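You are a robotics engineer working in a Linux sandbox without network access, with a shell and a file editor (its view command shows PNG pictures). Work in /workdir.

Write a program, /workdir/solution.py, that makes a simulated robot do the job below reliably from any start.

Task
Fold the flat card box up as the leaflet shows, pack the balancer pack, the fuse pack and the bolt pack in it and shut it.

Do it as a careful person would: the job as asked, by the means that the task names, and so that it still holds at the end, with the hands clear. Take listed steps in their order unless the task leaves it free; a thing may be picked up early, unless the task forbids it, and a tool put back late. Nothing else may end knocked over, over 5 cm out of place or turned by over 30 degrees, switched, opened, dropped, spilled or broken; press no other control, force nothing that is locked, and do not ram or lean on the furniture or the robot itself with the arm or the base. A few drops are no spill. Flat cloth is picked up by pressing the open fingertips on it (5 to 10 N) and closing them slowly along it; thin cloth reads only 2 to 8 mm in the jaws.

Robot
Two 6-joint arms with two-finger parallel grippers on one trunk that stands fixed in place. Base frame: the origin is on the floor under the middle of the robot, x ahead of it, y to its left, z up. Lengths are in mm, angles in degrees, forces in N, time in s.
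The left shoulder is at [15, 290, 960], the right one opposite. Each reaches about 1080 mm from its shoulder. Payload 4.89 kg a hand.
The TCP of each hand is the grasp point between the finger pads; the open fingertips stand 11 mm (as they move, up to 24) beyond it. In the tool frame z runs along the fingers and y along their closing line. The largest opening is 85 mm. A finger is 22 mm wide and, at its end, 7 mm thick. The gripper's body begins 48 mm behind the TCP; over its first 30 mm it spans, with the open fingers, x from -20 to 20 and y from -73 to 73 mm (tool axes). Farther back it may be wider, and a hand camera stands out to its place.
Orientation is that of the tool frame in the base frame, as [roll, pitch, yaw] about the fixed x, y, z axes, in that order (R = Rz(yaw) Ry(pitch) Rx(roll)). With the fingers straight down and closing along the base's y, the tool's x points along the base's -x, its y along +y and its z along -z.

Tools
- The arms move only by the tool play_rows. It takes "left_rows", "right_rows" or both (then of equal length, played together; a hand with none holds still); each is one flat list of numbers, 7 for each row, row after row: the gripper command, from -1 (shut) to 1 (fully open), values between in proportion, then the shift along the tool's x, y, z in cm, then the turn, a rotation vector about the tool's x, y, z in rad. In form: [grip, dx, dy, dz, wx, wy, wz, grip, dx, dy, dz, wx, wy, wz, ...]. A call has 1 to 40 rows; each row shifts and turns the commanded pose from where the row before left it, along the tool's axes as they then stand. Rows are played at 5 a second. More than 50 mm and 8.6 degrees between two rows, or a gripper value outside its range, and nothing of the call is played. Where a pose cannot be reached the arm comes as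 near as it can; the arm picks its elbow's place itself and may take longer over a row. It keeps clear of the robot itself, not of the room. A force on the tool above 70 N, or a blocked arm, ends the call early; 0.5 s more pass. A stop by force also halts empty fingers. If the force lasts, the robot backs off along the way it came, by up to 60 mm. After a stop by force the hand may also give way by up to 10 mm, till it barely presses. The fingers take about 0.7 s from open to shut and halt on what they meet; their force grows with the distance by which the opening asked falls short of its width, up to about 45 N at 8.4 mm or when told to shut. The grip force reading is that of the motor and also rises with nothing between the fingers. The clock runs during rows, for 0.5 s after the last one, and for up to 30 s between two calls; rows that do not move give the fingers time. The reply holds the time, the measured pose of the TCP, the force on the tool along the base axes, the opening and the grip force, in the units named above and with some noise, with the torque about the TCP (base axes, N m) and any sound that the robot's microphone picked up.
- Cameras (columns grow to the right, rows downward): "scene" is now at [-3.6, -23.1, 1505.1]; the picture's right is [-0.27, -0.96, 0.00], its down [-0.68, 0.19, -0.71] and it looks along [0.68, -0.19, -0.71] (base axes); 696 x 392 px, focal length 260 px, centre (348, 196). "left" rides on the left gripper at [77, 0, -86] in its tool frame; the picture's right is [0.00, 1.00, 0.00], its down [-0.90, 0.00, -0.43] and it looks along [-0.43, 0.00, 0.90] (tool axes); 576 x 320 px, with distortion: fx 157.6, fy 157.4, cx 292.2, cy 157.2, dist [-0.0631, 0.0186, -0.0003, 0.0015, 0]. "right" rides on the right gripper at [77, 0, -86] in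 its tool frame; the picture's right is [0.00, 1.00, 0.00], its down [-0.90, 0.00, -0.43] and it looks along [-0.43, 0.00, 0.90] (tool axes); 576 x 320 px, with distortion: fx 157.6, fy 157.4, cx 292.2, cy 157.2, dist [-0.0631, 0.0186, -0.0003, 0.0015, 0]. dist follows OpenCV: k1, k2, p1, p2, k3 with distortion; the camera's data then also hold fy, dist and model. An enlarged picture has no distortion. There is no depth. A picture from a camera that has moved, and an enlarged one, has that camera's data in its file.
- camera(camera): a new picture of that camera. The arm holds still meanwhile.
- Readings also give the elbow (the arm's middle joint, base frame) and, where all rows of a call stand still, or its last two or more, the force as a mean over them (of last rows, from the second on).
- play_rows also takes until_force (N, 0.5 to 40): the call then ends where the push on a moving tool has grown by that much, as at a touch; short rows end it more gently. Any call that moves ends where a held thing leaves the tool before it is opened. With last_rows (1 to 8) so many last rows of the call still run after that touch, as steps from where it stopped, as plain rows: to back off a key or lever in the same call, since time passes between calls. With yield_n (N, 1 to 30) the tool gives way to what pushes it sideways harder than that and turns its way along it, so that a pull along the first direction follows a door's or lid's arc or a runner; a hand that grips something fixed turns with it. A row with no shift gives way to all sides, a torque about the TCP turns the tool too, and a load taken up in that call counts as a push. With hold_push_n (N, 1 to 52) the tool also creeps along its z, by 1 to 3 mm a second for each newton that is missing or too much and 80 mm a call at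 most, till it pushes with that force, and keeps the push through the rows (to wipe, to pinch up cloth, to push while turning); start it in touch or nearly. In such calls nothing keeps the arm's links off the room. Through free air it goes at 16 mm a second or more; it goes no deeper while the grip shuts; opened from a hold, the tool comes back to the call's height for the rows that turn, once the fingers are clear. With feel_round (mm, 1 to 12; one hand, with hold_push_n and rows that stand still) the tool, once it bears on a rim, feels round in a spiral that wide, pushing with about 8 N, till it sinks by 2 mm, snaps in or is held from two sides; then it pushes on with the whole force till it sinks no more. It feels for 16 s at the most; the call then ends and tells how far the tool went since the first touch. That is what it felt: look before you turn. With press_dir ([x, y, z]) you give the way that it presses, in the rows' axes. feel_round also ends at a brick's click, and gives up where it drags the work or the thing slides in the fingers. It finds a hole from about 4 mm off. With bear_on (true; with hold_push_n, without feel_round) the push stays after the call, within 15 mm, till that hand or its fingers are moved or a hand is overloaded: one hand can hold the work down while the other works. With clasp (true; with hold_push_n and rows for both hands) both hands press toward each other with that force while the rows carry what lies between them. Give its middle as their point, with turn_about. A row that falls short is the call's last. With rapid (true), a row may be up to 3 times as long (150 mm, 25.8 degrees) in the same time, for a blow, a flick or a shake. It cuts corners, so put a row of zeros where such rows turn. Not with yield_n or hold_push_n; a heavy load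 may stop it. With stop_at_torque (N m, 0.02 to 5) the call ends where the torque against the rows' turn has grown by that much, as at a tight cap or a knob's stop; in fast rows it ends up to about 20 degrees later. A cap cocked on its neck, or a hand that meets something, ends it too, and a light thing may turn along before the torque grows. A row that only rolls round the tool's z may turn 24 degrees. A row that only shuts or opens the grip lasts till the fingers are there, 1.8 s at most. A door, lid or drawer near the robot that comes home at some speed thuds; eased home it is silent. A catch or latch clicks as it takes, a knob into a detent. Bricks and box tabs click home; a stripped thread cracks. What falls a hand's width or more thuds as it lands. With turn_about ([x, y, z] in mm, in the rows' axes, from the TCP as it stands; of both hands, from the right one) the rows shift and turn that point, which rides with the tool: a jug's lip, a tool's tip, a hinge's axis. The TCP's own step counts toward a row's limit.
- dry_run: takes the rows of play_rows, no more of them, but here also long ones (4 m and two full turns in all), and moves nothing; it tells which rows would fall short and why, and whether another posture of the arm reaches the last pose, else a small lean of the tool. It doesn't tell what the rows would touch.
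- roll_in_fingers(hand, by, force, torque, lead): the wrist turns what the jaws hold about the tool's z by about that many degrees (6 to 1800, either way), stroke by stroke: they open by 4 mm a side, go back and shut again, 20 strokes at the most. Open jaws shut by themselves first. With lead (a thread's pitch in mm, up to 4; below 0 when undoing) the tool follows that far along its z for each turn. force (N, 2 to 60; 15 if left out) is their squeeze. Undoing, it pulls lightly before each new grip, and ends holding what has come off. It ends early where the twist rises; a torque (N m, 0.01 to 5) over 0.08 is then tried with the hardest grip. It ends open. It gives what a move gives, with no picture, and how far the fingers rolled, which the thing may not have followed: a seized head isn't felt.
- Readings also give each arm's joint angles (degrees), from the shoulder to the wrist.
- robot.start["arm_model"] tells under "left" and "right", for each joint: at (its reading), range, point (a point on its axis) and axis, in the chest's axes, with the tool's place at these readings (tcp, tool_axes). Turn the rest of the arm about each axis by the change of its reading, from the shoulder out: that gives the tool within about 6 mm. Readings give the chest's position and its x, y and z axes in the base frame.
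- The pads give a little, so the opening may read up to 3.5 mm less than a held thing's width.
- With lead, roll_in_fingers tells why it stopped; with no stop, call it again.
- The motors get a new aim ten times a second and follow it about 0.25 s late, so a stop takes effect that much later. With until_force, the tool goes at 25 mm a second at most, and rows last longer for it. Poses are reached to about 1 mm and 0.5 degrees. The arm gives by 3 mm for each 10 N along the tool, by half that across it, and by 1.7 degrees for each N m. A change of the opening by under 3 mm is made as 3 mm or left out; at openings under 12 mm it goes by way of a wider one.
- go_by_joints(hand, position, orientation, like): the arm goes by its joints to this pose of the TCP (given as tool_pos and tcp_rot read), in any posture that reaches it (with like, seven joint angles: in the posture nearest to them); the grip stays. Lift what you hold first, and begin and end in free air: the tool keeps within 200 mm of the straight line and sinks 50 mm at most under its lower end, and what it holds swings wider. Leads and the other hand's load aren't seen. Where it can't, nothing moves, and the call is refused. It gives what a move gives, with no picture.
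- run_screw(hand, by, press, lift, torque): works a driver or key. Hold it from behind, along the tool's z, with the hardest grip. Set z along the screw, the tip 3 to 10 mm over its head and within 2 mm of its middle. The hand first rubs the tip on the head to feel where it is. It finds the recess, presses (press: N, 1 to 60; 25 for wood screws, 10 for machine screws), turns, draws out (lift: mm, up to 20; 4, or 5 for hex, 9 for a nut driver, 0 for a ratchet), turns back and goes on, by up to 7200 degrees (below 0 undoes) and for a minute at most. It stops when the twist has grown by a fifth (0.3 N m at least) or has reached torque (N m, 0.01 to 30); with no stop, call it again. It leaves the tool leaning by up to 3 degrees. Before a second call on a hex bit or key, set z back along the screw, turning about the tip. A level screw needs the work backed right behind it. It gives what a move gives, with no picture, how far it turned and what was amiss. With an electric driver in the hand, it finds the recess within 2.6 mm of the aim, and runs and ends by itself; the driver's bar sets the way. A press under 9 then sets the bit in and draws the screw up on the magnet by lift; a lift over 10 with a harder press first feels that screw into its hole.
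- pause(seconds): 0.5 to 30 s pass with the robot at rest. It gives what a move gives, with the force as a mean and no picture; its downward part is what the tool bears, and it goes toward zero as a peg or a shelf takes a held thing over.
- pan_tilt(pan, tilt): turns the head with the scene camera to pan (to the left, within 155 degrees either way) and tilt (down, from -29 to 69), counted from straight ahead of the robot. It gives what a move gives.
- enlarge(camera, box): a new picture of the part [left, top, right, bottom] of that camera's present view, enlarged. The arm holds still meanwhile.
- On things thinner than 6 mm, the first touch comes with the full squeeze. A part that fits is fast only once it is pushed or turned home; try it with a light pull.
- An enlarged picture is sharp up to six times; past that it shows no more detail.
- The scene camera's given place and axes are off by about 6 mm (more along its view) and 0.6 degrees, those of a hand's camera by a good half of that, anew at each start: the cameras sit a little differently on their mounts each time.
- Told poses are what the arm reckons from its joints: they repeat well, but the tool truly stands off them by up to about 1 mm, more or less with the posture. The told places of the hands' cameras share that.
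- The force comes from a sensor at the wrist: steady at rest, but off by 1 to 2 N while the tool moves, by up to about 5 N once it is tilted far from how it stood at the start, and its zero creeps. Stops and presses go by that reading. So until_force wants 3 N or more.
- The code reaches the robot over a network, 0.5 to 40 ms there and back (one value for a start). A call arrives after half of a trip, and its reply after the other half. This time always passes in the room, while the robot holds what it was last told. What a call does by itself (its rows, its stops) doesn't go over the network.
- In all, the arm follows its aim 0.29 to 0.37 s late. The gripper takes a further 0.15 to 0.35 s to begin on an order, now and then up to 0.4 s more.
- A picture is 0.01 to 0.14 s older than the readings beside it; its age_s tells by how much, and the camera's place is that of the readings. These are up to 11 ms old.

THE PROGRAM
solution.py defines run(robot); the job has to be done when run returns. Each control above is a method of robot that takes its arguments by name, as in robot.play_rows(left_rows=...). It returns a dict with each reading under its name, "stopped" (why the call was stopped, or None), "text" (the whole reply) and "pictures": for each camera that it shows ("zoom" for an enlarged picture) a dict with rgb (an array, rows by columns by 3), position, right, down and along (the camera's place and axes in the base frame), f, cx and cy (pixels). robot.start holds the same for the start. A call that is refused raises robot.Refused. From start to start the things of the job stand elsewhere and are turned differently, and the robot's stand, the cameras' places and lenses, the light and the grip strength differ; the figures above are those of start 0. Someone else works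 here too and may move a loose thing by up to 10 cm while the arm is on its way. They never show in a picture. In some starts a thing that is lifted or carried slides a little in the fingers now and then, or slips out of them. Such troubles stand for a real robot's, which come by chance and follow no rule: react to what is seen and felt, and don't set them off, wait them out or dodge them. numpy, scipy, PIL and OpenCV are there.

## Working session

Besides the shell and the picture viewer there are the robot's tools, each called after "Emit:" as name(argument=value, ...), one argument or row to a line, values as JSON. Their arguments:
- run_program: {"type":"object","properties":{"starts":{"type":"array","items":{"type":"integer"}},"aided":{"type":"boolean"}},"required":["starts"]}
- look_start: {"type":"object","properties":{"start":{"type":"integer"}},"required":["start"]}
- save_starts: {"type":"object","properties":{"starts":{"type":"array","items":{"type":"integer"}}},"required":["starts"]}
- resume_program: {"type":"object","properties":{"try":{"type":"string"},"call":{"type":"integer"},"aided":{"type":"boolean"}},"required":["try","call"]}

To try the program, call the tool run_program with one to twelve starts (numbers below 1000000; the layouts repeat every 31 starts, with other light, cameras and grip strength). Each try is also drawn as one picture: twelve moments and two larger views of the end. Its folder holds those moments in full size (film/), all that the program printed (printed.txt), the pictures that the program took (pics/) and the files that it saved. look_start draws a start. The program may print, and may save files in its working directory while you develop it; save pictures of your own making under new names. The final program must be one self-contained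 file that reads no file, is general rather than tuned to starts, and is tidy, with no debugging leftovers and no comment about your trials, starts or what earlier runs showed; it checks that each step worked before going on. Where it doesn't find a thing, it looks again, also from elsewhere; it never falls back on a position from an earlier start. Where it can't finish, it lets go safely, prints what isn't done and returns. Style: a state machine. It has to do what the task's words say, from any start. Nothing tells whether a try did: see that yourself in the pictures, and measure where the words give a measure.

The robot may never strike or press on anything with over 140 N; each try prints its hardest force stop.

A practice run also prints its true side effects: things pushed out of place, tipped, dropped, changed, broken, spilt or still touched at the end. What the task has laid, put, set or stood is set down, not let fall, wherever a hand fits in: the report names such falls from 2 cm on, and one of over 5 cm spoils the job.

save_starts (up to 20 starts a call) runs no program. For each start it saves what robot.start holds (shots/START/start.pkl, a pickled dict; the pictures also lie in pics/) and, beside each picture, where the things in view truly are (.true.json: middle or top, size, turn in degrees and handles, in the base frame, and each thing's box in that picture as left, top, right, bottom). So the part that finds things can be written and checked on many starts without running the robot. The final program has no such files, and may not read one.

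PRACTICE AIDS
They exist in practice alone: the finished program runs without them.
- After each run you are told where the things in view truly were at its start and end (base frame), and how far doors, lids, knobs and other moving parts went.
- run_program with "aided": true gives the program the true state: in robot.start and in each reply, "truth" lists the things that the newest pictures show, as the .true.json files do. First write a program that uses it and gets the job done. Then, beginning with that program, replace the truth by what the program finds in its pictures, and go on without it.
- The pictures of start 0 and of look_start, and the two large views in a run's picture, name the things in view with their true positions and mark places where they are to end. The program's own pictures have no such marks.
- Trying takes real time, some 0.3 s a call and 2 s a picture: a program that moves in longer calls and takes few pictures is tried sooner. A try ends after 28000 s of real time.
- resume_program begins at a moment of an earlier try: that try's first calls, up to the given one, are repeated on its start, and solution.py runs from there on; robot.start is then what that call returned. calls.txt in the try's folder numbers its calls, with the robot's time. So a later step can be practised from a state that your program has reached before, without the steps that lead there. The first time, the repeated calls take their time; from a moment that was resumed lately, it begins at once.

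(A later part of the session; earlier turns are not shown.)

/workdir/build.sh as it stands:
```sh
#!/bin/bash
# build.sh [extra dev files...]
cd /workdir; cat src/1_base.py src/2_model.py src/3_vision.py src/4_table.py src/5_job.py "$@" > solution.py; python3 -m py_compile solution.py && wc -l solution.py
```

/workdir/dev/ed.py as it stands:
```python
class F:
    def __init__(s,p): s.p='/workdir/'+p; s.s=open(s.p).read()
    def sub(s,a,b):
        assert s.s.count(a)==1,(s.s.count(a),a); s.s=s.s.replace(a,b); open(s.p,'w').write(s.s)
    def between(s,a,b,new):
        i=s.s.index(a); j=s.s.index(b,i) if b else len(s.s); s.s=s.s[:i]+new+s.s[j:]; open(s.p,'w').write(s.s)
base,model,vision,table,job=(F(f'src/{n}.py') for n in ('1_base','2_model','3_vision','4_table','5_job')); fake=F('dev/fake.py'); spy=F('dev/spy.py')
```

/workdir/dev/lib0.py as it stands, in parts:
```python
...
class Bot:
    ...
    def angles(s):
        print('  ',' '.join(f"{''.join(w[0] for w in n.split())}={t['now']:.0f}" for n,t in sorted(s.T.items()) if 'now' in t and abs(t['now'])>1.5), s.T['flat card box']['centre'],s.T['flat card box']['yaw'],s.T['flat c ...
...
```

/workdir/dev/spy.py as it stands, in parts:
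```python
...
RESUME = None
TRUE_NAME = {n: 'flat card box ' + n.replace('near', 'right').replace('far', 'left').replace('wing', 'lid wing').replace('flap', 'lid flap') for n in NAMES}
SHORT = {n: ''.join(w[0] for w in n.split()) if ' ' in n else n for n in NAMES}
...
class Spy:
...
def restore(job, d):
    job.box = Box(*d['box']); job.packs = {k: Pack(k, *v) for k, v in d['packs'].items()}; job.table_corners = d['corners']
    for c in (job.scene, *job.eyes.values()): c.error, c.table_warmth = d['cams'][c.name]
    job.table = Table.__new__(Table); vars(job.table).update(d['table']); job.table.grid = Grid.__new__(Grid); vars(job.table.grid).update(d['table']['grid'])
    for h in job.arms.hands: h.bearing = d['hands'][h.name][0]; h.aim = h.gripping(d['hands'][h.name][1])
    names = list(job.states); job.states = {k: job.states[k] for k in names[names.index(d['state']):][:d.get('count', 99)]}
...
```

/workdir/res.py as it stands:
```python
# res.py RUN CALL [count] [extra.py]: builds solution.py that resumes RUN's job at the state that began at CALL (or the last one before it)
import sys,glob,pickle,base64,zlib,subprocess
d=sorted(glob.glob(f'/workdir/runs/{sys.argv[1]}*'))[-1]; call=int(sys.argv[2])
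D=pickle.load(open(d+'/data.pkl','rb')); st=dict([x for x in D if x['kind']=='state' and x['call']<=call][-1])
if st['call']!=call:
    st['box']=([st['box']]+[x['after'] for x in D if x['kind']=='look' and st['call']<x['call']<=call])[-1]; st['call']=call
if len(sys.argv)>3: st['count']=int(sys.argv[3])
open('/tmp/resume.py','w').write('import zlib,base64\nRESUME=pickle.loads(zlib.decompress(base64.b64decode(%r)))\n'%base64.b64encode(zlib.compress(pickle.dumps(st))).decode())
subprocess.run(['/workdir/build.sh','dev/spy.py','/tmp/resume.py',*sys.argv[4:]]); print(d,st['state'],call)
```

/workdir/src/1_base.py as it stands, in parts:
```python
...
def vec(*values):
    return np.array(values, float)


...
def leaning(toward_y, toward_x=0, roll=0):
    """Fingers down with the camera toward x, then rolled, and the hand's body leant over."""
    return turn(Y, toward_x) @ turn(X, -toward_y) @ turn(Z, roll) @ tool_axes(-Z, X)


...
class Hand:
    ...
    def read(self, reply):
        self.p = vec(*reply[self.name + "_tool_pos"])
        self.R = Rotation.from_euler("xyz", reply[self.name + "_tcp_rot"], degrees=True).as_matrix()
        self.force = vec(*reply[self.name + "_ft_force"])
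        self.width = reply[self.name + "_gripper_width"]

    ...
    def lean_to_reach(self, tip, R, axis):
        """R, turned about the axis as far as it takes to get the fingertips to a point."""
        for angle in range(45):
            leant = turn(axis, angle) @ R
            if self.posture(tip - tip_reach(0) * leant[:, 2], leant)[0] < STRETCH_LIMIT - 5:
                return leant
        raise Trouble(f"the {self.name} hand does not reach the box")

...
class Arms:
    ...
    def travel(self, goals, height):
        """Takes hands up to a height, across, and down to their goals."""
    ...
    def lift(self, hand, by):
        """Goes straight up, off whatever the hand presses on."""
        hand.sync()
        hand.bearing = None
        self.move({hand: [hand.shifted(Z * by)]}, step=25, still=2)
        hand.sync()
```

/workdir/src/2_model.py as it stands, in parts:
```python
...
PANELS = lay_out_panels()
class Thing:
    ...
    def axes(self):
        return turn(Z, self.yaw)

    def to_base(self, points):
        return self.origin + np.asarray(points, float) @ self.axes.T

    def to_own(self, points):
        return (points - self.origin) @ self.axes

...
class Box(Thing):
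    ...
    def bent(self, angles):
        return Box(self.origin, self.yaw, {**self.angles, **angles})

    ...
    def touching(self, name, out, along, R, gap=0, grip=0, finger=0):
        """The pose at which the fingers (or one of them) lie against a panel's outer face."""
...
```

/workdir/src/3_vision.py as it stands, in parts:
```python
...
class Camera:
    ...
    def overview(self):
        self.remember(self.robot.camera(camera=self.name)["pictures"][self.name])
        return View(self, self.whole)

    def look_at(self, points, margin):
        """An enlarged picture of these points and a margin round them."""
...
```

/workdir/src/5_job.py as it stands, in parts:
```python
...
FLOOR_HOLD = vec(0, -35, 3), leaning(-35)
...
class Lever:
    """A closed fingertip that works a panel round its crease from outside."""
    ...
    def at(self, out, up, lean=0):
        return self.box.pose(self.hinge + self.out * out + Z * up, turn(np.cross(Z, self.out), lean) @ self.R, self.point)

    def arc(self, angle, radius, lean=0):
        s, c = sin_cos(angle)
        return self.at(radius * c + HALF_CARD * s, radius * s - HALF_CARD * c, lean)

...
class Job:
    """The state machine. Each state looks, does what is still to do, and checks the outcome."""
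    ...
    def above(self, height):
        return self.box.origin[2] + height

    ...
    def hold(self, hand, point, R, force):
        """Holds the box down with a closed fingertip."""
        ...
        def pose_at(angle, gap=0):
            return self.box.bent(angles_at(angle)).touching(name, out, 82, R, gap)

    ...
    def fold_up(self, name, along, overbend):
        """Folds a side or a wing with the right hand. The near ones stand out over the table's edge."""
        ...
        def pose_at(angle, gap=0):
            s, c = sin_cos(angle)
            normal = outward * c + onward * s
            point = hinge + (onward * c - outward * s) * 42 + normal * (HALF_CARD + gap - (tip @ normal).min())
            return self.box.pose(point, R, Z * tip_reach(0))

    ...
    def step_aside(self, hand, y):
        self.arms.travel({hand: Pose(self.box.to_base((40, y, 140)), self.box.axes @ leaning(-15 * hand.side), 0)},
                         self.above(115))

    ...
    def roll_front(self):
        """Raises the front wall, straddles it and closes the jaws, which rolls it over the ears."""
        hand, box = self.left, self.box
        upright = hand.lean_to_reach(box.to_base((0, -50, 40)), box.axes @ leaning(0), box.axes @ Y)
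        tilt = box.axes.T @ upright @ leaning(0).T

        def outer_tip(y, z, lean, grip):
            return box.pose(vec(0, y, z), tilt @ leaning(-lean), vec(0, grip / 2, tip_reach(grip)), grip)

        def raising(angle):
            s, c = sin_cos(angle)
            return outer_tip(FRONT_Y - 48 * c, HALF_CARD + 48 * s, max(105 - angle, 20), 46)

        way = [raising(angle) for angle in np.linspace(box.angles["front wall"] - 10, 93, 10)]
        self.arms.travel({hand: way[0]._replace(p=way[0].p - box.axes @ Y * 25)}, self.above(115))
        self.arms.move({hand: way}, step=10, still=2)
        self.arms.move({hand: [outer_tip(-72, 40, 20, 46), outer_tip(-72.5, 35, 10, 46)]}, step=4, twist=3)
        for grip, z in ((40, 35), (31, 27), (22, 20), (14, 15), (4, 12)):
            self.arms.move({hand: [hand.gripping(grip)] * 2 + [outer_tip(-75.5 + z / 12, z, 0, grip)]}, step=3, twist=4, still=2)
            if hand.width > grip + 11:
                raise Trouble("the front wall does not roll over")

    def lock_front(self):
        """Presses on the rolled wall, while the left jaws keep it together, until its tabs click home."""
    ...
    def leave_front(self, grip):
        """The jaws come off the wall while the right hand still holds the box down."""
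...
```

Emit:
resume_program(
  try="043_start9",
  call=125,
  aided=true,
)

```text
start 9: the program ran to its end; ended at 449 s after 68 calls; force stops 0; side effects: none; picture: runs/045_start9/film.png
truly, at the start (base frame, mm): flat card box middle [741.0, -273.0, 741.0], turned -177.0 degrees; balancer pack middle [1004.0, 16.0, 749.0], turned 147.0 degrees; flat card box inside top [741.0, -275.0, 743.0], turned -177.0 degrees; fuse pack middle [975.0, -87.0, 748.0], turned -7.0 degrees; bolt pack middle [786.0, 66.0, 748.0], turned -43.0 degrees; flat card box right lid wing middle [646.0, -481.0, 741.0], turned to 0.0 degrees (shut 90.0, open 0.0); flat card box right back ear middle [628.0, -380.0, 741.0], turned to 0.0 degrees (shut 90.0, open 0.0); flat card box lid middle [753.0, -471.0, 741.0], turned to -0.0 degrees (shut 90.0, open 0.0); flat card box back wall middle [747.0, -375.0, 741.0], turned to -0.0 degrees (shut 90.0, open 0.0); flat card box lid flap middle [759.0, -563.0, 741.0], turned to 0.0 degrees (shut 90.0, open 0.0); flat card box right side middle [622.0, -280.0, 741.0], turned to -0.0 degrees (shut 90.0, open 0.0); flat card box left lid wing middle [861.0, -468.0, 741.0], turned to 0.0 degrees (shut 90.0, open 0.0); flat card box left back ear middle [866.0, -366.0, 741.0], turned to 0.0 degrees (shut 90.0, open 0.0); flat card box left side middle [860.0, -266.0, 741.0], turned to -0.0 degrees (shut 90.0, open 0.0); flat card box right front ear middle [616.0, -181.0, 741.0], turned to -0.0 degrees (shut 90.0, open 0.0); flat card box front wall middle [735.0, -172.0, 741.0], turned to -0.0 degrees (shut 90.0, open 0.0)
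truly, at the end (base frame, mm): flat card box middle [685.0, -280.0, 742.0], turned -179.0 degrees; balancer pack middle [1004.0, 16.0, 749.0], turned 147.0 degrees; flat card box inside top [685.0, -282.0, 743.0], turned -179.0 degrees; fuse pack middle [975.0, -87.0, 748.0], turned -7.0 degrees; bolt pack middle [786.0, 66.0, 748.0], turned -43.0 degrees; flat card box left back ear middle [749.0, -347.0, 770.0], turned to 96.3 degrees (shut 90.0, open 0.0); flat card box back wall middle [687.0, -382.0, 742.0], turned to -0.1 degrees (shut 90.0, open 0.0); flat card box left side middle [777.0, -279.0, 769.0], turned to 88.7 degrees (shut 90.0, open 0.0); flat card box wall top middle [684.0, -209.0, 797.0], turned to 80.3 degrees (shut 90.0, open 0.0); flat card box left lid wing middle [796.0, -480.0, 742.0], turned to 0.0 degrees (shut 90.0, open 0.0); flat card box right back ear middle [623.0, -350.0, 770.0], turned to 93.9 degrees (shut 90.0, open 0.0); flat card box front wall middle [684.0, -206.0, 769.0], turned to 89.6 degrees (shut 90.0, open 0.0); flat card box lid middle [688.0, -479.0, 741.0], turned to 0.1 degrees (shut 90.0, open 0.0); flat card box inner wall middle [684.0, -213.0, 771.0], turned to 98.8 degrees (shut 90.0, open 0.0); flat card box right front ear middle [621.0, -210.0, 770.0], turned to 89.6 degrees (shut 90.0, open 0.0); flat card box right side middle [593.0, -282.0, 769.0], turned to 88.7 degrees (shut 90.0, open 0.0)
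truly, parts that move: flat card box right lid wing turns from 90 (shut) to 0 (open) degrees: 0 at the start, 0 to 0.1 on the way, 0.1 at the end; flat card box right back ear turns from 90 (shut) to 0 (open) degrees: 0 at the start, 0 to 94 on the way, 93.9 at the end; flat card box lid turns from 90 (shut) to 0 (open) degrees: -0 at the start, -0.1 to 0.1 on the way, 0.1 at the end; flat card box back wall turns from 90 (shut) to 0 (open) degrees: -0 at the start, -1 to 0.1 on the way, -0.1 at the end; flat card box lid flap turns from 90 (shut) to 0 (open) degrees: 0 at the start, 0 to 0 on the way, 0 at the end; flat card box right side turns from 90 (shut) to 0 (open) degrees: -0 at the start, -0 to 89.5 on the way, 88.7 at the end; flat card box left lid wing turns from 90 (shut) to 0 (open) degrees: 0 at the start, 0 to 0 on the way, 0 at the end; flat card box left back ear turns from 90 (shut) to 0 (open) degrees: 0 at the start, 0 to 96.4 on the way, 96.3 at the end
Could not roll the front wall over and lock it: the front wall does not roll over
Could not roll the front wall over and lock it: the front wall does not roll over
The box is folded, packed and shut.
```

```bash
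cd /workdir; d=$(ls -d runs/* | tail -1); cut -c1-170 $d/moves.txt; cut -c1-200 $d/log.txt | head -20
```

```text
131 close_front/roll_front/travel L* [ 678 -128  799] w45.9 F[ 1 -5 -2] R [ 680 -339  764] w0.0 F[-1 -2 34]  
132 close_front/roll_front L* [ 678 -221  820] w46.8 F[0 2 3] R [ 680 -339  764] w0.0 F[-1 -2 33]  
133 close_front/roll_front L* [ 678 -226  814] w52.8 F[-3  0 20] R [ 680 -339  764] w0.0 F[-1 -2 35]  
134 close_front/roll_front L* [ 678 -231  811] w55.5 F[-3 -7 20] R [ 680 -339  764] w0.0 F[-1 -2 35]  
135 close_front/leave_front L* [ 679 -226  818] w84.9 F[0 0 0] R [ 680 -339  764] w0.0 F[-1 -2 36]  
136 close_front/leave_front L* [678 -77 898] w84.9 F[0 0 0] R [ 680 -339  764] w0.0 F[ 0 -2 35]  
137 let_go/lift L* [678 -77 988] w84.9 F[0 0 0] R [ 680 -339  764] w0.0 F[ 0 -2 36]  
138 let_go/lift L [678 -77 987] w84.9 F[0 0 0] R* [ 679 -337  840] w0.0 F[ 1 -2 -1]  
139 let_go/stand_clear/go L* [ 480  300 1001] w84.9 F[0 0 0] R [ 679 -337  840] w0.0 F[ 1 -2 -1]  
140 stand_clear/go/travel L* [ 479  300 1001] w84.9 F[0 0 0] R [ 679 -337  840] w0.0 F[ 1 -1  0]  
141 let_go/stand_clear/go L [ 479  300 1001] w84.9 F[0 0 0] R* [ 401 -540 1000] w0.0 F[0 0 0]  
142 stand_clear/go/travel L [ 479  300 1001] w84.9 F[0 0 0] R* [ 401 -540 1000] w0.0 F[0 0 0]  
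145 hand_over/step_aside/travel L* [636 -41 881] w0.0 F[ 0 -1  0] R [ 401 -540 1001] w0.0 F[0 0 0]  
146 hand_over/hold/travel L [636 -41 881] w0.0 F[-1 -1  0] R* [ 679 -339  853] w0.0 F[ 1 -2  0]  
148 close_front/hand_over/hold L [636 -41 881] w0.0 F[ 0 -1  0] R* [ 680 -339  765] w0.0 F[ 1 -2  0]  
149 hand_over/hold/bear L [635 -41 882] w0.0 F[ 0 -1 -1] R* [ 680 -339  764] w0.0 F[-6  1 32]  
150 close_front/roll_front/travel L* [ 680 -136  805] w45.9 F[ 1 -5 -1] R [ 681 -339  764] w0.0 F[-6  1 34]  
151 close_front/roll_front L* [ 679 -221  817] w47.1 F[ 1  4 -2] R [ 681 -340  764] w0.0 F[-3  0 34]  
152 close_front/roll_front L* [ 680 -225  807] w48.9 F[-1  4 11] R [ 681 -340  764] w0.0 F[-2  0 33]  
153 close_front/roll_front L* [ 680 -226  802] w42.3 F[1 6 9] R [ 681 -340  763] w0.0 F[-4  0 36]  
154 close_front/roll_front L* [ 680 -221  796] w32.1 F[1 3 9] R [ 682 -340  763] w0.0 F[-2 -2 35]  
155 close_front/roll_front L* [ 680 -217  787] w23.7 F[0 2 5] R [ 682 -341  763] w0.0 F[-2 -2 35]  
156 close_front/roll_front L* [ 679 -214  787] w20.4 F[-1 -1 12] R [ 682 -341  763] w0.0 F[-1 -2 35]  
157 close_front/roll_front L* [ 680 -214  787] w19.2 F[  0 -12  14] R [ 682 -340  763] w0.0 F[-1 -2 35]  
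158 close_front/leave_front L* [ 679 -213  786] w85.2 F[0 0 0] R [ 682 -341  764] w0.0 F[-1 -2 36]  
159 close_front/leave_front L* [677 -58 877] w85.2 F[0 0 0] R [ 682 -341  764] w0.0 F[-1 -2 36]  
160 let_go/lift L* [678 -58 967] w85.2 F[0 0 0] R [ 682 -341  764] w0.0 F[-1 -2 35]  
161 let_go/lift L [678 -59 966] w85.2 F[-1  0  0] R* [ 680 -339  840] w0.0 F[ 2 -1 -1]  
162 let_go/stand_clear/go L* [ 478  299 1003] w85.2 F[0 0 0] R [ 680 -339  840] w0.0 F[ 1 -2  0]  
163 stand_clear/go/travel L* [ 478  299 1003] w85.2 F[0 0 0] R [ 680 -339  840] w0.0 F[ 2 -2  0]  
164 let_go/stand_clear/go L [ 478  299 1003] w85.2 F[0 0 0] R* [ 399 -539 1000] w0.0 F[0 0 0]  
165 stand_clear/go/travel L [ 478  299 1003] w85.2 F[0 0 0] R* [ 399 -539 1000] w0.0 F[0 0 0]  
168 hand_over/step_aside/travel L* [638 -41 881] w0.0 F[ 0 -1  0] R [ 400 -539 1000] w0.0 F[0 0 0]  
169 hand_over/hold/travel L [638 -42 881] w0.0 F[ 0 -1  0] R* [ 681 -341  853] w0.0 F[ 1 -2  0]  
171 close_front/hand_over/hold L [639 -42 881] w0.0 F[ 0 -2  0] R* [ 682 -341  766] w0.0 F[ 1 -2  0]  
172 hand_over/hold/bear L [638 -41 881] w0.0 F[ 0 -1  0] R* [ 682 -342  764] w0.0 F[-6  1 31]  
173 close_front/roll_front/travel L* [ 680 -137  803] w45.9 F[ 1 -5 -1] R [ 683 -342  764] w0.0 F[-5  1 36]  
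174 close_front/roll_front L* [ 681 -222  818] w47.1 F[ 1  4 -1] R [ 684 -342  764] w0.0 F[-4  1 36]  
175 close_front/roll_front L* [ 681 -226  805] w46.8 F[1 2 6] R [ 684 -342  764] w0.0 F[-3  0 35]  
176 close_front/roll_front L* [ 681 -227  802] w42.0 F[-2  6  6] R [ 684 -342  764] w0.0 F[-2 -1 35]  
177 close_front/roll_front L* [ 681 -223  798] w32.7 F[ 0  4 11] R [ 684 -343  764] w0.0 F[-2 -1 35]  
178 close_front/roll_front L* [ 681 -218  790] w23.1 F[0 2 6] R [ 684 -343  764] w0.0 F[-2 -1 35]  
179 close_front/roll_front L* [ 681 -215  788] w17.7 F[-1  0 12] R [ 684 -343  764] w0.0 F[-2 -2 34]  
180 close_front/roll_front L* [ 681 -213  788] w14.4 F[ 1 -9 15] R [ 684 -343  764] w0.0 F[-1 -1 34]  
181 close_front/lock_front/lift L [ 681 -213  788] w14.4 F[-1 -5 16] R* [ 682 -341  835] w0.0 F[ 2 -2 -1]  
182 close_front/lock_front L* [ 681 -212  786] w13.5 F[ 0 -5 16] R* [ 752 -228  826] w0.0 F[ 2 -3  0]  
183 close_front/lock_front L* [ 681 -212  786] w13.5 F[ 2 -6 14] R* [ 752 -229  814] w0.0 F[-6 -1 28]  
184 close_front/lock_front L* [ 681 -212  786] w13.5 F[ 2 -5 14] R* [ 752 -228  814] w0.0 F[-6 -1 29]  
185 close_front/lock_front L* [ 681 -212  786] w13.5 F[ 2 -6 13] R* [ 752 -229  813] w0.0 F[-9 -3 44]  
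186 close_front/lock_front L* [ 681 -212  786] w13.5 F[ 3 -5 13] R* [ 752 -229  812] w0.0 F[-8 -3 44]  
187 close_front/lock_front L* [ 682 -211  786] w13.5 F[ 0 -2 14] R* [ 753 -229  814] w0.0 F[ 1 -6  7]  
188 close_front/lock_front L* [ 682 -210  784] w9.6 F[ 0  0 12] R* [ 753 -229  814] w0.0 F[ 2 -5  7]  
189 close_front/lock_front L* [ 682 -210  784] w10.5 F[0 0 0] R* [ 753 -228  814] w0.0 F[ 1 -4  8] click, click 
190 close_front/leave_front L* [ 681 -210  785] w34.5 F[0 0 0] R* [ 753 -228  814] w0.0 F[ 2 -4  7]  
191 close_front/leave_front L* [679 -60 879] w34.5 F[0 0 0] R* [ 753 -228  814] w0.0 F[ 2 -4  7]  
192 close_front/leave_front L [679 -60 879] w34.5 F[0 0 0] R* [ 753 -387  891] w0.0 F[ 2 -2  0]  
128 == roll the front wall over and lock it  t=0
129   look [ 679.1 -279.3] 180.5 err [-0.9 -0.3] 0.5 s0.98 ns 77(78) fs 77(78) fw 44(45)
130   look [ 679.4 -279.3] 180.4 err [-0.6 -0.3] 0.4 s0.98 wt 57(55) iw -2(1) fw 45(45)
136   TROUBLE the front wall does not roll over @ 
142 == roll the front wall over and lock it  t=333
143   look [ 679.8 -279.6] 180.4 err [-1.2 -0.6] 0.4 s0.96 ns 83(84) fs 84 fw 57
144   look [ 679.6 -279.8] 180.4 err [-1.4 -0.8] 0.4 s0.99 wt 62 iw 15 fw 52
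147   look [ 679.7 -279.7] 180.4 err [-1.3 -0.7] 0.4 s0.98 iw 15(22)
159   TROUBLE the front wall does not roll over @ 
165 == roll the front wall over and lock it  t=386
166   look [ 681.3 -281.3] 180.7 err [-1.7 -0.3] 0.7 s0.97 ns 83(84) fs 83 fw 52
167   look [ 681.2 -281.4] 180.7 err [-1.8 -0.4] 0.7 s0.99 wt 54 iw 43 fw 52
170   look [ 681.3 -281.3] 180.7 err [-1.7 -0.3] 0.7 s0.99
189    heard click, click close_front/lock_front
193   look [ 684.2 -281. ] 181.3 err [-0.8 -1. ] 0.3 s0.97 ns 88 fs 89(89) fw 89(90) wt 90(80) iw 90(99)
193 == end t=449 cpu=7
```

```bash
cd /workdir && python3 - <<'E'
exec(open('dev/ed.py').read())
job.sub('''((40, 35), (31, 27), (22, 20), (14, 15), (4, 12))''','''((40, 35), (31, 28), (22, 26), (14, 26), (0, 26))''')
job.sub('''            if hand.width > grip + 11:''','''            if hand.width > max(grip + 11, 18):''')
E
cat > dev/x2.py <<'E'
def run(robot):
    S=Spy(robot); job=Job(S); restore(job,RESUME); A=job.arms; h=job.left; B=job.box
    def snap(tag=''):
        T={}
        job.scene.look_at(B.to_base([(0,-50,40)]),120); T.update(S.T)
        job.eyes[h].overview(); T.update(S.T)
        print(tag,[f"{SHORT[n]} {T[TRUE_NAME[n]]['now']:.0f}" for n in ('near side','far side','near front ear','far front ear','front wall','wall top','inner wall') if TRUE_NAME[n] in T],h.force,B.to_own(h.p),h.width)
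    snap()
    for name in ('near side','far side'):
        lever=Lever(B,name,-45,leaning(-15))
        A.travel({h:lever.at(25,44)},job.above(130))
        A.move({h:[lever.arc(95,44)]},step=6,still=2)
        A.move({h:[lever.at(16,44),lever.at(20,100)]},step=5)
    snap()
    job.step_aside(h,-240)
    move=A.move
    def m(*a,**k):
        move(*a,**k); snap(S.n)
    A.move=m
    job.roll_front()
    A.move=move
    job.lock_front(); job.leave_front(34); snap()
E
python3 res.py 043 125 1 dev/x2.py
```

```text
1696 solution.py
/workdir/runs/043_start9 roll the front wall over and lock it 125
```

Emit:
resume_program(
  try="043_start9",
  call=125,
  aided=true,
)

```text
start 9: the program crashed; ended at 308 s after 9 calls; force stops 0; side effects: spares box is still touched; picture: runs/046_start9/film.png
truly, at the start (base frame, mm): flat card box middle [741.0, -273.0, 741.0], turned -177.0 degrees; balancer pack middle [1004.0, 16.0, 749.0], turned 147.0 degrees; flat card box inside top [741.0, -275.0, 743.0], turned -177.0 degrees; fuse pack middle [975.0, -87.0, 748.0], turned -7.0 degrees; bolt pack middle [786.0, 66.0, 748.0], turned -43.0 degrees; flat card box right lid wing middle [646.0, -481.0, 741.0], turned to 0.0 degrees (shut 90.0, open 0.0); flat card box right back ear middle [628.0, -380.0, 741.0], turned to 0.0 degrees (shut 90.0, open 0.0); flat card box lid middle [753.0, -471.0, 741.0], turned to -0.0 degrees (shut 90.0, open 0.0); flat card box back wall middle [747.0, -375.0, 741.0], turned to -0.0 degrees (shut 90.0, open 0.0); flat card box lid flap middle [759.0, -563.0, 741.0], turned to 0.0 degrees (shut 90.0, open 0.0); flat card box right side middle [622.0, -280.0, 741.0], turned to -0.0 degrees (shut 90.0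, open 0.0); flat card box left lid wing middle [861.0, -468.0, 741.0], turned to 0.0 degrees (shut 90.0, open 0.0); flat card box left back ear middle [866.0, -366.0, 741.0], turned to 0.0 degrees (shut 90.0, open 0.0); flat card box left side middle [860.0, -266.0, 741.0], turned to -0.0 degrees (shut 90.0, open 0.0); flat card box right front ear middle [616.0, -181.0, 741.0], turned to -0.0 degrees (shut 90.0, open 0.0); flat card box front wall middle [735.0, -172.0, 741.0], turned to -0.0 degrees (shut 90.0, open 0.0)
truly, at the end (base frame, mm): flat card box middle [681.0, -279.0, 741.0], turned -180.0 degrees; balancer pack middle [1004.0, 16.0, 749.0], turned 147.0 degrees; flat card box inside top [681.0, -280.0, 743.0], turned -180.0 degrees; fuse pack middle [975.0, -87.0, 748.0], turned -7.0 degrees; bolt pack middle [786.0, 66.0, 748.0], turned -43.0 degrees; flat card box back wall middle [681.0, -380.0, 742.0], turned to 0.1 degrees (shut 90.0, open 0.0); flat card box right back ear middle [615.0, -347.0, 772.0], turned to 94.0 degrees (shut 90.0, open 0.0); flat card box left back ear middle [749.0, -346.0, 774.0], turned to 96.4 degrees (shut 90.0, open 0.0); flat card box left front ear middle [749.0, -206.0, 774.0], turned to 86.7 degrees (shut 90.0, open 0.0); flat card box right side middle [586.0, -279.0, 769.0], turned to 83.6 degrees (shut 90.0, open 0.0); flat card box left side middle [778.0, -278.0, 769.0], turned to 78.4 degrees (shut 90.0, open 0.0); flat card box inner wall middle [681.0, -172.0, 814.0], turned to 1.3 degrees (shut 90.0, open 0.0); flat card box wall top middle [681.0, -166.0, 784.0], turned to 55.3 degrees (shut 90.0, open 0.0); flat card box lid middle [681.0, -477.0, 742.0], turned to -0.1 degrees (shut 90.0, open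 0.0); flat card box front wall middle [681.0, -185.0, 761.0], turned to 45.0 degrees (shut 90.0, open 0.0); flat card box right front ear middle [615.0, -207.0, 772.0], turned to 88.5 degrees (shut 90.0, open 0.0)
truly, parts that move: flat card box right lid wing turns from 90 (shut) to 0 (open) degrees: 0 at the start, 0 to 0 on the way, 0 at the end; flat card box right back ear turns from 90 (shut) to 0 (open) degrees: 0 at the start, 0 to 94 on the way, 94 at the end; flat card box lid turns from 90 (shut) to 0 (open) degrees: -0 at the start, -0.1 to -0 on the way, -0.1 at the end; flat card box back wall turns from 90 (shut) to 0 (open) degrees: -0 at the start, -0 to 0.1 on the way, 0.1 at the end; flat card box lid flap turns from 90 (shut) to 0 (open) degrees: 0 at the start, 0 to 0 on the way, 0 at the end; flat card box right side turns from 90 (shut) to 0 (open) degrees: -0 at the start, -0 to 91.9 on the way, 83.6 at the end; flat card box left lid wing turns from 90 (shut) to 0 (open) degrees: 0 at the start, 0 to 0 on the way, 0 at the end; flat card box left back ear turns from 90 (shut) to 0 (open) degrees: 0 at the start, 0 to 96.4 on the way, 96.4 at the end
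 ['ns 78', 'fs 78', 'nfe 88', 'ffe 87', 'fw 45', 'wt 55', 'iw 1'] [-0.4 -1.6 -0.5] [  41.5 -240.   139.8] 0.0
Traceback (most recent call last):
  File "solution.py", line 1685, in run
    A.travel({h:lever.at(25,44)},job.above(130))
    ~~~~~~~~^^^^^^^^^^^^^^^^^^^^^^^^^^^^^^^^^^^^
  File "solution.py", line 253, in travel
    raise Trouble(f"the {hand.name} hand fell short of its goal")
<run_path>.Trouble: the left hand fell short of its goal
```

```bash
cd /workdir; d=$(ls -d runs/* | tail -1); cut -c1-150 $d/moves.txt | tail -12
```

```text
131 travel L* [ 552 -235  811] w0.0 F[ 0 -2  0] R [ 680 -339  764] w0.0 F[-1 -2 34]  
132  L* [ 578 -235  811] w0.0 F[-2 -1  0] R [ 680 -339  764] w0.0 F[-1 -2 34]  
133  L* [ 556 -234  867] w0.0 F[ 0 -1 -1] R [ 680 -339  764] w0.0 F[-1 -2 34]  
134 travel L* [ 759 -233  870] w0.0 F[ 0 -1  0] R [ 680 -339  764] w0.0 F[-2 -2 34]  
```

```bash
cd /workdir && python3 - <<'E'
exec(open('dev/ed.py').read())
x=F('dev/x2.py')
x.between("        lever=Lever","    snap()\n    job.step","""        far=B.to_base(PANELS[name].out*125+vec(0,-45,110)); R=B.axes.T@h.lean_to_reach(far,B.axes@leaning(0),np.cross(far-h.shoulder,Z))
        at=lambda a,gap=0:B.bent({name:a}).touching(name,46,-45,R,gap)
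        A.travel({h:at(75,8)},job.above(125))
        A.move({h:[at(95)]},step=6,still=2)
        A.move({h:[at(75,4)]},step=5); A.lift(h,60)
""")
E
python3 res.py 043 125 1 dev/x2.py
```

```text
1697 solution.py
/workdir/runs/043_start9 roll the front wall over and lock it 125
```

Emit:
resume_program(
  try="043_start9",
  call=125,
  aided=true,
)

```text
start 9: the program ran to its end; ended at 378 s after 59 calls; force stops 0; side effects: none; picture: runs/047_start9/film.png
truly, at the start (base frame, mm): flat card box middle [741.0, -273.0, 741.0], turned -177.0 degrees; balancer pack middle [1004.0, 16.0, 749.0], turned 147.0 degrees; flat card box inside top [741.0, -275.0, 743.0], turned -177.0 degrees; fuse pack middle [975.0, -87.0, 748.0], turned -7.0 degrees; bolt pack middle [786.0, 66.0, 748.0], turned -43.0 degrees; flat card box right lid wing middle [646.0, -481.0, 741.0], turned to 0.0 degrees (shut 90.0, open 0.0); flat card box right back ear middle [628.0, -380.0, 741.0], turned to 0.0 degrees (shut 90.0, open 0.0); flat card box lid middle [753.0, -471.0, 741.0], turned to -0.0 degrees (shut 90.0, open 0.0); flat card box back wall middle [747.0, -375.0, 741.0], turned to -0.0 degrees (shut 90.0, open 0.0); flat card box lid flap middle [759.0, -563.0, 741.0], turned to 0.0 degrees (shut 90.0, open 0.0); flat card box right side middle [622.0, -280.0, 741.0], turned to -0.0 degrees (shut 90.0, open 0.0); flat card box left lid wing middle [861.0, -468.0, 741.0], turned to 0.0 degrees (shut 90.0, open 0.0); flat card box left back ear middle [866.0, -366.0, 741.0], turned to 0.0 degrees (shut 90.0, open 0.0); flat card box left side middle [860.0, -266.0, 741.0], turned to -0.0 degrees (shut 90.0, open 0.0); flat card box right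 front ear middle [616.0, -181.0, 741.0], turned to -0.0 degrees (shut 90.0, open 0.0); flat card box front wall middle [735.0, -172.0, 741.0], turned to -0.0 degrees (shut 90.0, open 0.0)
truly, at the end (base frame, mm): flat card box middle [686.0, -268.0, 742.0], turned -164.0 degrees; balancer pack middle [1004.0, 16.0, 749.0], turned 147.0 degrees; flat card box inside top [686.0, -269.0, 743.0], turned -164.0 degrees; fuse pack middle [975.0, -87.0, 748.0], turned -7.0 degrees; bolt pack middle [786.0, 66.0, 748.0], turned -43.0 degrees; flat card box left back ear middle [767.0, -315.0, 772.0], turned to 94.0 degrees (shut 90.0, open 0.0); flat card box back wall middle [714.0, -365.0, 741.0], turned to -0.0 degrees (shut 90.0, open 0.0); flat card box lid middle [741.0, -458.0, 741.0], turned to 0.0 degrees (shut 90.0, open 0.0); flat card box wall top middle [656.0, -165.0, 788.0], turned to 57.3 degrees (shut 90.0, open 0.0); flat card box right back ear middle [642.0, -352.0, 772.0], turned to 93.7 degrees (shut 90.0, open 0.0); flat card box inner wall middle [663.0, -190.0, 802.0], turned to 46.4 degrees (shut 90.0, open 0.0); flat card box left lid wing middle [845.0, -431.0, 742.0], turned to 0.3 degrees (shut 90.0, open 0.0); flat card box front wall middle [661.0, -180.0, 763.0], turned to 51.9 degrees (shut 90.0, open 0.0); flat card box left front ear middle [728.0, -180.0, 772.0], turned to 86.8 degrees (shut 90.0, open 0.0); flat card box left side middle [776.0, -241.0, 769.0], turned to 84.1 degrees (shut 90.0, open 0.0); flat card box right lid wing middle [638.0, -491.0, 742.0], turned to 0.1 degrees (shut 90.0, open 0.0)
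truly, parts that move: flat card box right lid wing turns from 90 (shut) to 0 (open) degrees: 0 at the start, 0 to 0.1 on the way, 0.1 at the end; flat card box right back ear turns from 90 (shut) to 0 (open) degrees: 0 at the start, 0 to 94 on the way, 93.7 at the end; flat card box lid turns from 90 (shut) to 0 (open) degrees: -0 at the start, -0.1 to -0 on the way, 0 at the end; flat card box back wall turns from 90 (shut) to 0 (open) degrees: -0 at the start, -0.1 to 0.1 on the way, -0 at the end; flat card box lid flap turns from 90 (shut) to 0 (open) degrees: 0 at the start, 0 to 0 on the way, 0 at the end; flat card box right side turns from 90 (shut) to 0 (open) degrees: -0 at the start, -0 to 91.9 on the way, 88.4 at the end; flat card box left lid wing turns from 90 (shut) to 0 (open) degrees: 0 at the start, 0 to 0.3 on the way, 0.3 at the end; flat card box left back ear turns from 90 (shut) to 0 (open) degrees: 0 at the start, 0 to 96.4 on the way, 94 at the end
 ['ns 78', 'fs 78', 'nfe 88', 'ffe 87', 'fw 45', 'wt 55', 'iw 1'] [-0.4 -1.6 -0.5] [  41.5 -240.   139.8] 0.0
 ['ns 84', 'fs 84', 'nfe 88', 'ffe 87', 'fw 45', 'wt 57', 'iw 1'] [-0.2 -2.1 -0.6] [-119.8  -51.1  121.9] 0.0
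142 ['ns 84', 'fs 84', 'nfe 88', 'ffe 87', 'fw 45', 'wt 57', 'iw 1'] [ 1.  -4.8 -1.3] [   1.  -151.3   58.1] 45.9
145 ['ns 85', 'fs 85', 'nfe 105', 'ffe 104', 'fw 91', 'wt 73', 'iw 5'] [-0.5  6.4  0. ] [  0.3 -60.6  78.6] 47.7
148 ['ns 86', 'fs 86', 'nfe 103', 'ffe 103', 'fw 91', 'wt 62', 'iw 34'] [-2.6  6.3 16.3] [  0.2 -55.8  71. ] 50.1
151 ['ns 86', 'fs 86', 'nfe 99', 'ffe 99', 'fw 91', 'wt 48', 'iw 66'] [-3.1  7.3 14.6] [  0.3 -54.9  67.2] 44.1
154 ['ns 87', 'fs 87', 'nfe 93', 'ffe 93', 'fw 90', 'wt 71', 'iw 65'] [-0.8  6.   8.6] [ -0.5 -59.8  56.8] 33.6
157 ['ns 89', 'fs 89', 'nfe 92', 'ffe 92', 'fw 90', 'wt 84', 'iw 67'] [1.  4.1 6.2] [ -0.4 -64.   54.5] 25.2
160 ['ns 89', 'fs 89', 'nfe 91', 'ffe 91', 'fw 90', 'wt 90', 'iw 72'] [1.6 2.7 5.6] [ -0.4 -67.2  54.6] 19.2
163 ['ns 89', 'fs 89', 'nfe 90', 'ffe 90', 'fw 89', 'wt 87', 'iw 77'] [  5.1 -12.    4. ] [ -0.1 -69.   54.7] 18.0
 ['fs 84', 'ffe 87', 'fw 52', 'wt 57', 'iw 46'] [-0.2 -0.1 -0.3] [  -0.2 -219.7  150.3] 33.6
```

```bash
cd /workdir; d=$(ls -d runs/* | tail -1); cut -c1-150 $d/moves.txt | tail -9
```

```text
174 lock_front L* [ 679 -208  795] w16.5 F[-1  1  0] R* [ 750 -227  812] w0.0 F[ 2 -4  1]  
175 lock_front L* [ 679 -207  795] w16.8 F[0 5 0] R* [ 751 -230  798] w0.0 F[  4 -10   7]  
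176 lock_front L* [ 679 -207  795] w16.8 F[-1  5  0] R* [ 751 -230  798] w0.0 F[  4 -10   7]  
177 lock_front L* [ 679 -207  795] w16.8 F[-1  5  1] R* [ 751 -231  793] w0.0 F[  3 -11   9]  
178 lock_front L* [ 679 -207  795] w16.8 F[-2  8  0] R* [ 751 -230  793] w0.0 F[  3 -10   8]  
179 lock_front L* [ 679 -205  795] w16.8 F[-2  5  1] R* [ 750 -229  792] w0.0 F[ 3 -7  5]  
180 leave_front L* [ 678 -205  795] w33.6 F[0 0 0] R* [ 750 -227  790] w0.0 F[ 2 -2  1]  
181 leave_front L* [678 -59 891] w33.6 F[ 0  0 -1] R* [ 750 -227  790] w0.0 F[ 2 -3  2]  
182 leave_front L [678 -60 891] w33.6 F[0 0 0] R* [ 751 -386  870] w0.0 F[ 2 -2 -1]  
```

```bash
cd /workdir
grep "==" runs/043_start9/log.txt | head -12; awk '$1>=45 && $1<=64' runs/043_start9/moves.txt | grep crease | cut -c1-150
cat > dev/x2.py <<'E'
def run(robot):
    S=Spy(robot); job=Job(S); restore(job,RESUME); A=job.arms; h=job.right; B=job.box
    def snap(tag=''):
        job.scene.look_at(B.to_base([(0,0,40)]),160); T=S.T
        print(tag,[f"{SHORT[n]} {T[TRUE_NAME[n]]['now']:.1f}" for n in ('near side','far side','near front ear','far front ear','near back ear','far back ear') if TRUE_NAME[n] in T],h.force)
    job.hold(job.left,*FLOOR_HOLD,40)
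    def crease(hand,pose_at,start,end,back_to):
        A.move({hand:[pose_at(a) for a in np.linspace(start,end,int((end-start)/8)+2)]},step=12,still=rows)
        print('  held',hand.force,job.left.force)
        A.move({hand:[pose_at(a) for a in np.linspace(end,back_to,int((end-back_to)/8)+2)]})
    job.crease=crease
    for name,over,rows in (('near side',152,75),('far side',168,24),('near side',168,24),('far side',168,75)):
        job.fold_up(name,35,over); job.box.angles[name]=80; snap((name,over,rows))
    S.pause(seconds=15); snap()
E
python3 res.py 043 $(grep "== fold the sides" runs/043_start9/log.txt | cut -d' ' -f1) 1 dev/x2.py
```

```text
0 == find the box and the packs  t=0
6 == check the head's camera against the flat box  t=12
16 == lay the flat box along the table's edge  t=30
23 == check all cameras against the flat box  t=42
43 == fold the sides up  t=83
64 == fold the back ears in  t=143
76 == fold the far front ear in  t=182
88 == fold the near front ear in  t=211
101 == crease the top of the front wall  t=243
113 == raise the front wall  t=270
125 == roll the front wall over and lock it  t=297
164 == roll the front wall over and lock it  t=406
50 fold_until/fold_up/crease L [ 675 -233  764] w0.0 F[-7  0 38] R* [ 598 -321  780] w0.0 F[-4 -1 10]  
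51 fold_until/fold_up/crease L [ 675 -233  764] w0.0 F[-7  0 38] R* [ 599 -321  780] w0.0 F[-4 -1  9]  
52 fold_until/fold_up/crease L [ 675 -233  764] w0.0 F[-7  0 39] R* [ 544 -322  793] w0.0 F[ 1 -1  0]  
59 fold_until/fold_up/crease L [ 675 -234  764] w0.0 F[-7  0 38] R* [ 744 -315  791] w0.0 F[7 1 6]  
60 fold_until/fold_up/crease L [ 675 -234  764] w0.0 F[-7  0 38] R* [ 744 -315  791] w0.0 F[7 1 6]  
61 fold_until/fold_up/crease L [ 675 -234  764] w0.0 F[-7 -1 38] R* [ 804 -314  802] w0.0 F[ 1 -2  0]  
1688 solution.py
/workdir/runs/043_start9 fold the sides up 43
```

Emit:
resume_program(
  try="043_start9",
  call=43,
  aided=true,
)

```text
start 9: the program ran to its end; ended at 210 s after 38 calls; force stops 0; side effects: spares box is still touched; picture: runs/048_start9/film.png
truly, at the start (base frame, mm): flat card box middle [741.0, -273.0, 741.0], turned -177.0 degrees; balancer pack middle [1004.0, 16.0, 749.0], turned 147.0 degrees; flat card box inside top [741.0, -275.0, 743.0], turned -177.0 degrees; fuse pack middle [975.0, -87.0, 748.0], turned -7.0 degrees; bolt pack middle [786.0, 66.0, 748.0], turned -43.0 degrees; flat card box right lid wing middle [646.0, -481.0, 741.0], turned to 0.0 degrees (shut 90.0, open 0.0); flat card box right back ear middle [628.0, -380.0, 741.0], turned to 0.0 degrees (shut 90.0, open 0.0); flat card box lid middle [753.0, -471.0, 741.0], turned to -0.0 degrees (shut 90.0, open 0.0); flat card box back wall middle [747.0, -375.0, 741.0], turned to -0.0 degrees (shut 90.0, open 0.0); flat card box lid flap middle [759.0, -563.0, 741.0], turned to 0.0 degrees (shut 90.0, open 0.0); flat card box right side middle [622.0, -280.0, 741.0], turned to -0.0 degrees (shut 90.0, open 0.0); flat card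 box left lid wing middle [861.0, -468.0, 741.0], turned to 0.0 degrees (shut 90.0, open 0.0); flat card box left back ear middle [866.0, -366.0, 741.0], turned to 0.0 degrees (shut 90.0, open 0.0); flat card box left side middle [860.0, -266.0, 741.0], turned to -0.0 degrees (shut 90.0, open 0.0); flat card box right front ear middle [616.0, -181.0, 741.0], turned to -0.0 degrees (shut 90.0, open 0.0); flat card box front wall middle [735.0, -172.0, 741.0], turned to -0.0 degrees (shut 90.0, open 0.0)
truly, at the end (base frame, mm): flat card box middle [678.0, -277.0, 741.0], turned -179.0 degrees; balancer pack middle [1004.0, 16.0, 749.0], turned 147.0 degrees; flat card box inside top [678.0, -279.0, 743.0], turned -179.0 degrees; fuse pack middle [975.0, -87.0, 748.0], turned -7.0 degrees; bolt pack middle [786.0, 66.0, 748.0], turned -43.0 degrees; flat card box front wall middle [676.0, -175.0, 741.0], turned to 0.0 degrees (shut 90.0, open 0.0); flat card box wall top middle [676.0, -144.0, 742.0], turned to 0.1 degrees (shut 90.0, open 0.0); flat card box left side middle [769.0, -275.0, 769.0], turned to 91.7 degrees (shut 90.0, open 0.0); flat card box right side middle [586.0, -278.0, 769.0], turned to 89.2 degrees (shut 90.0, open 0.0); flat card box right front ear middle [574.0, -181.0, 769.0], turned to -21.5 degrees (shut 90.0, open 0.0); flat card box left front ear middle [782.0, -179.0, 769.0], turned to -29.8 degrees (shut 90.0, open 0.0); flat card box left back ear middle [783.0, -372.0, 769.0], turned to -25.7 degrees (shut 90.0, open 0.0); flat card box inner wall middle [675.0, -114.0, 742.0], turned to -0.0 degrees (shut 90.0, open 0.0); flat card box back wall middle [680.0, -379.0, 742.0], turned to 0.0 degrees (shut 90.0, open 0.0); flat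 card box right back ear middle [578.0, -377.0, 769.0], turned to -19.4 degrees (shut 90.0, open 0.0); flat card box left lid wing middle [789.0, -477.0, 742.0], turned to 0.0 degrees (shut 90.0, open 0.0)
truly, parts that move: flat card box right lid wing turns from 90 (shut) to 0 (open) degrees: 0 at the start, 0 to 0.1 on the way, 0.1 at the end; flat card box right back ear turns from 90 (shut) to 0 (open) degrees: 0 at the start, -39.5 to 0 on the way, -19.4 at the end; flat card box lid turns from 90 (shut) to 0 (open) degrees: -0 at the start, -0 to -0 on the way, -0 at the end; flat card box back wall turns from 90 (shut) to 0 (open) degrees: -0 at the start, -0 to -0 on the way, 0 at the end; flat card box lid flap turns from 90 (shut) to 0 (open) degrees: 0 at the start, 0 to 0 on the way, 0 at the end; flat card box right side turns from 90 (shut) to 0 (open) degrees: -0 at the start, -0 to 150.6 on the way, 89.2 at the end; flat card box left lid wing turns from 90 (shut) to 0 (open) degrees: 0 at the start, 0 to 0 on the way, 0 at the end; flat card box left back ear turns from 90 (shut) to 0 (open) degrees: 0 at the start, -47.8 to 0 on the way, -25.7 at the end
  held [-2.5 -1.2  9.4] [-6.7  0.  39. ]
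('near side', 152, 75) ['ns 84.7', 'fs 0.0', 'nfe -5.9', 'ffe 0.0', 'nbe -5.8', 'fbe 0.0'] [-0.2 -0.8 -0.3]
  held [ 4.1  1.9 17.2] [-6.5 -1.4 39.1]
('far side', 168, 24) ['ns 84.7', 'fs 89.1', 'nfe -5.9', 'ffe -27.8', 'nbe -5.8', 'fbe -24.6'] [ 1.4 -1.9 -0.5]
  held [-10.2  -2.7  28.2] [-4.1 -2.3 38.1]
('near side', 168, 24) ['ns 89.2', 'fs 89.1', 'nfe -21.5', 'ffe -27.8', 'nbe -19.4', 'fbe -24.6'] [ 0.4 -0.9 -0.6]
  held [ 5.1  1.6 18.1] [-3.5 -2.7 38.1]
('far side', 168, 75) ['ns 89.2', 'fs 91.7', 'nfe -21.5', 'ffe -29.8', 'nbe -19.4', 'fbe -25.7'] [ 1.2 -1.7 -0.8]
 ['ns 89.2', 'fs 91.7', 'nfe -21.5', 'ffe -29.8', 'nbe -19.4', 'fbe -25.7'] [ 1.2 -1.7 -0.8]
```

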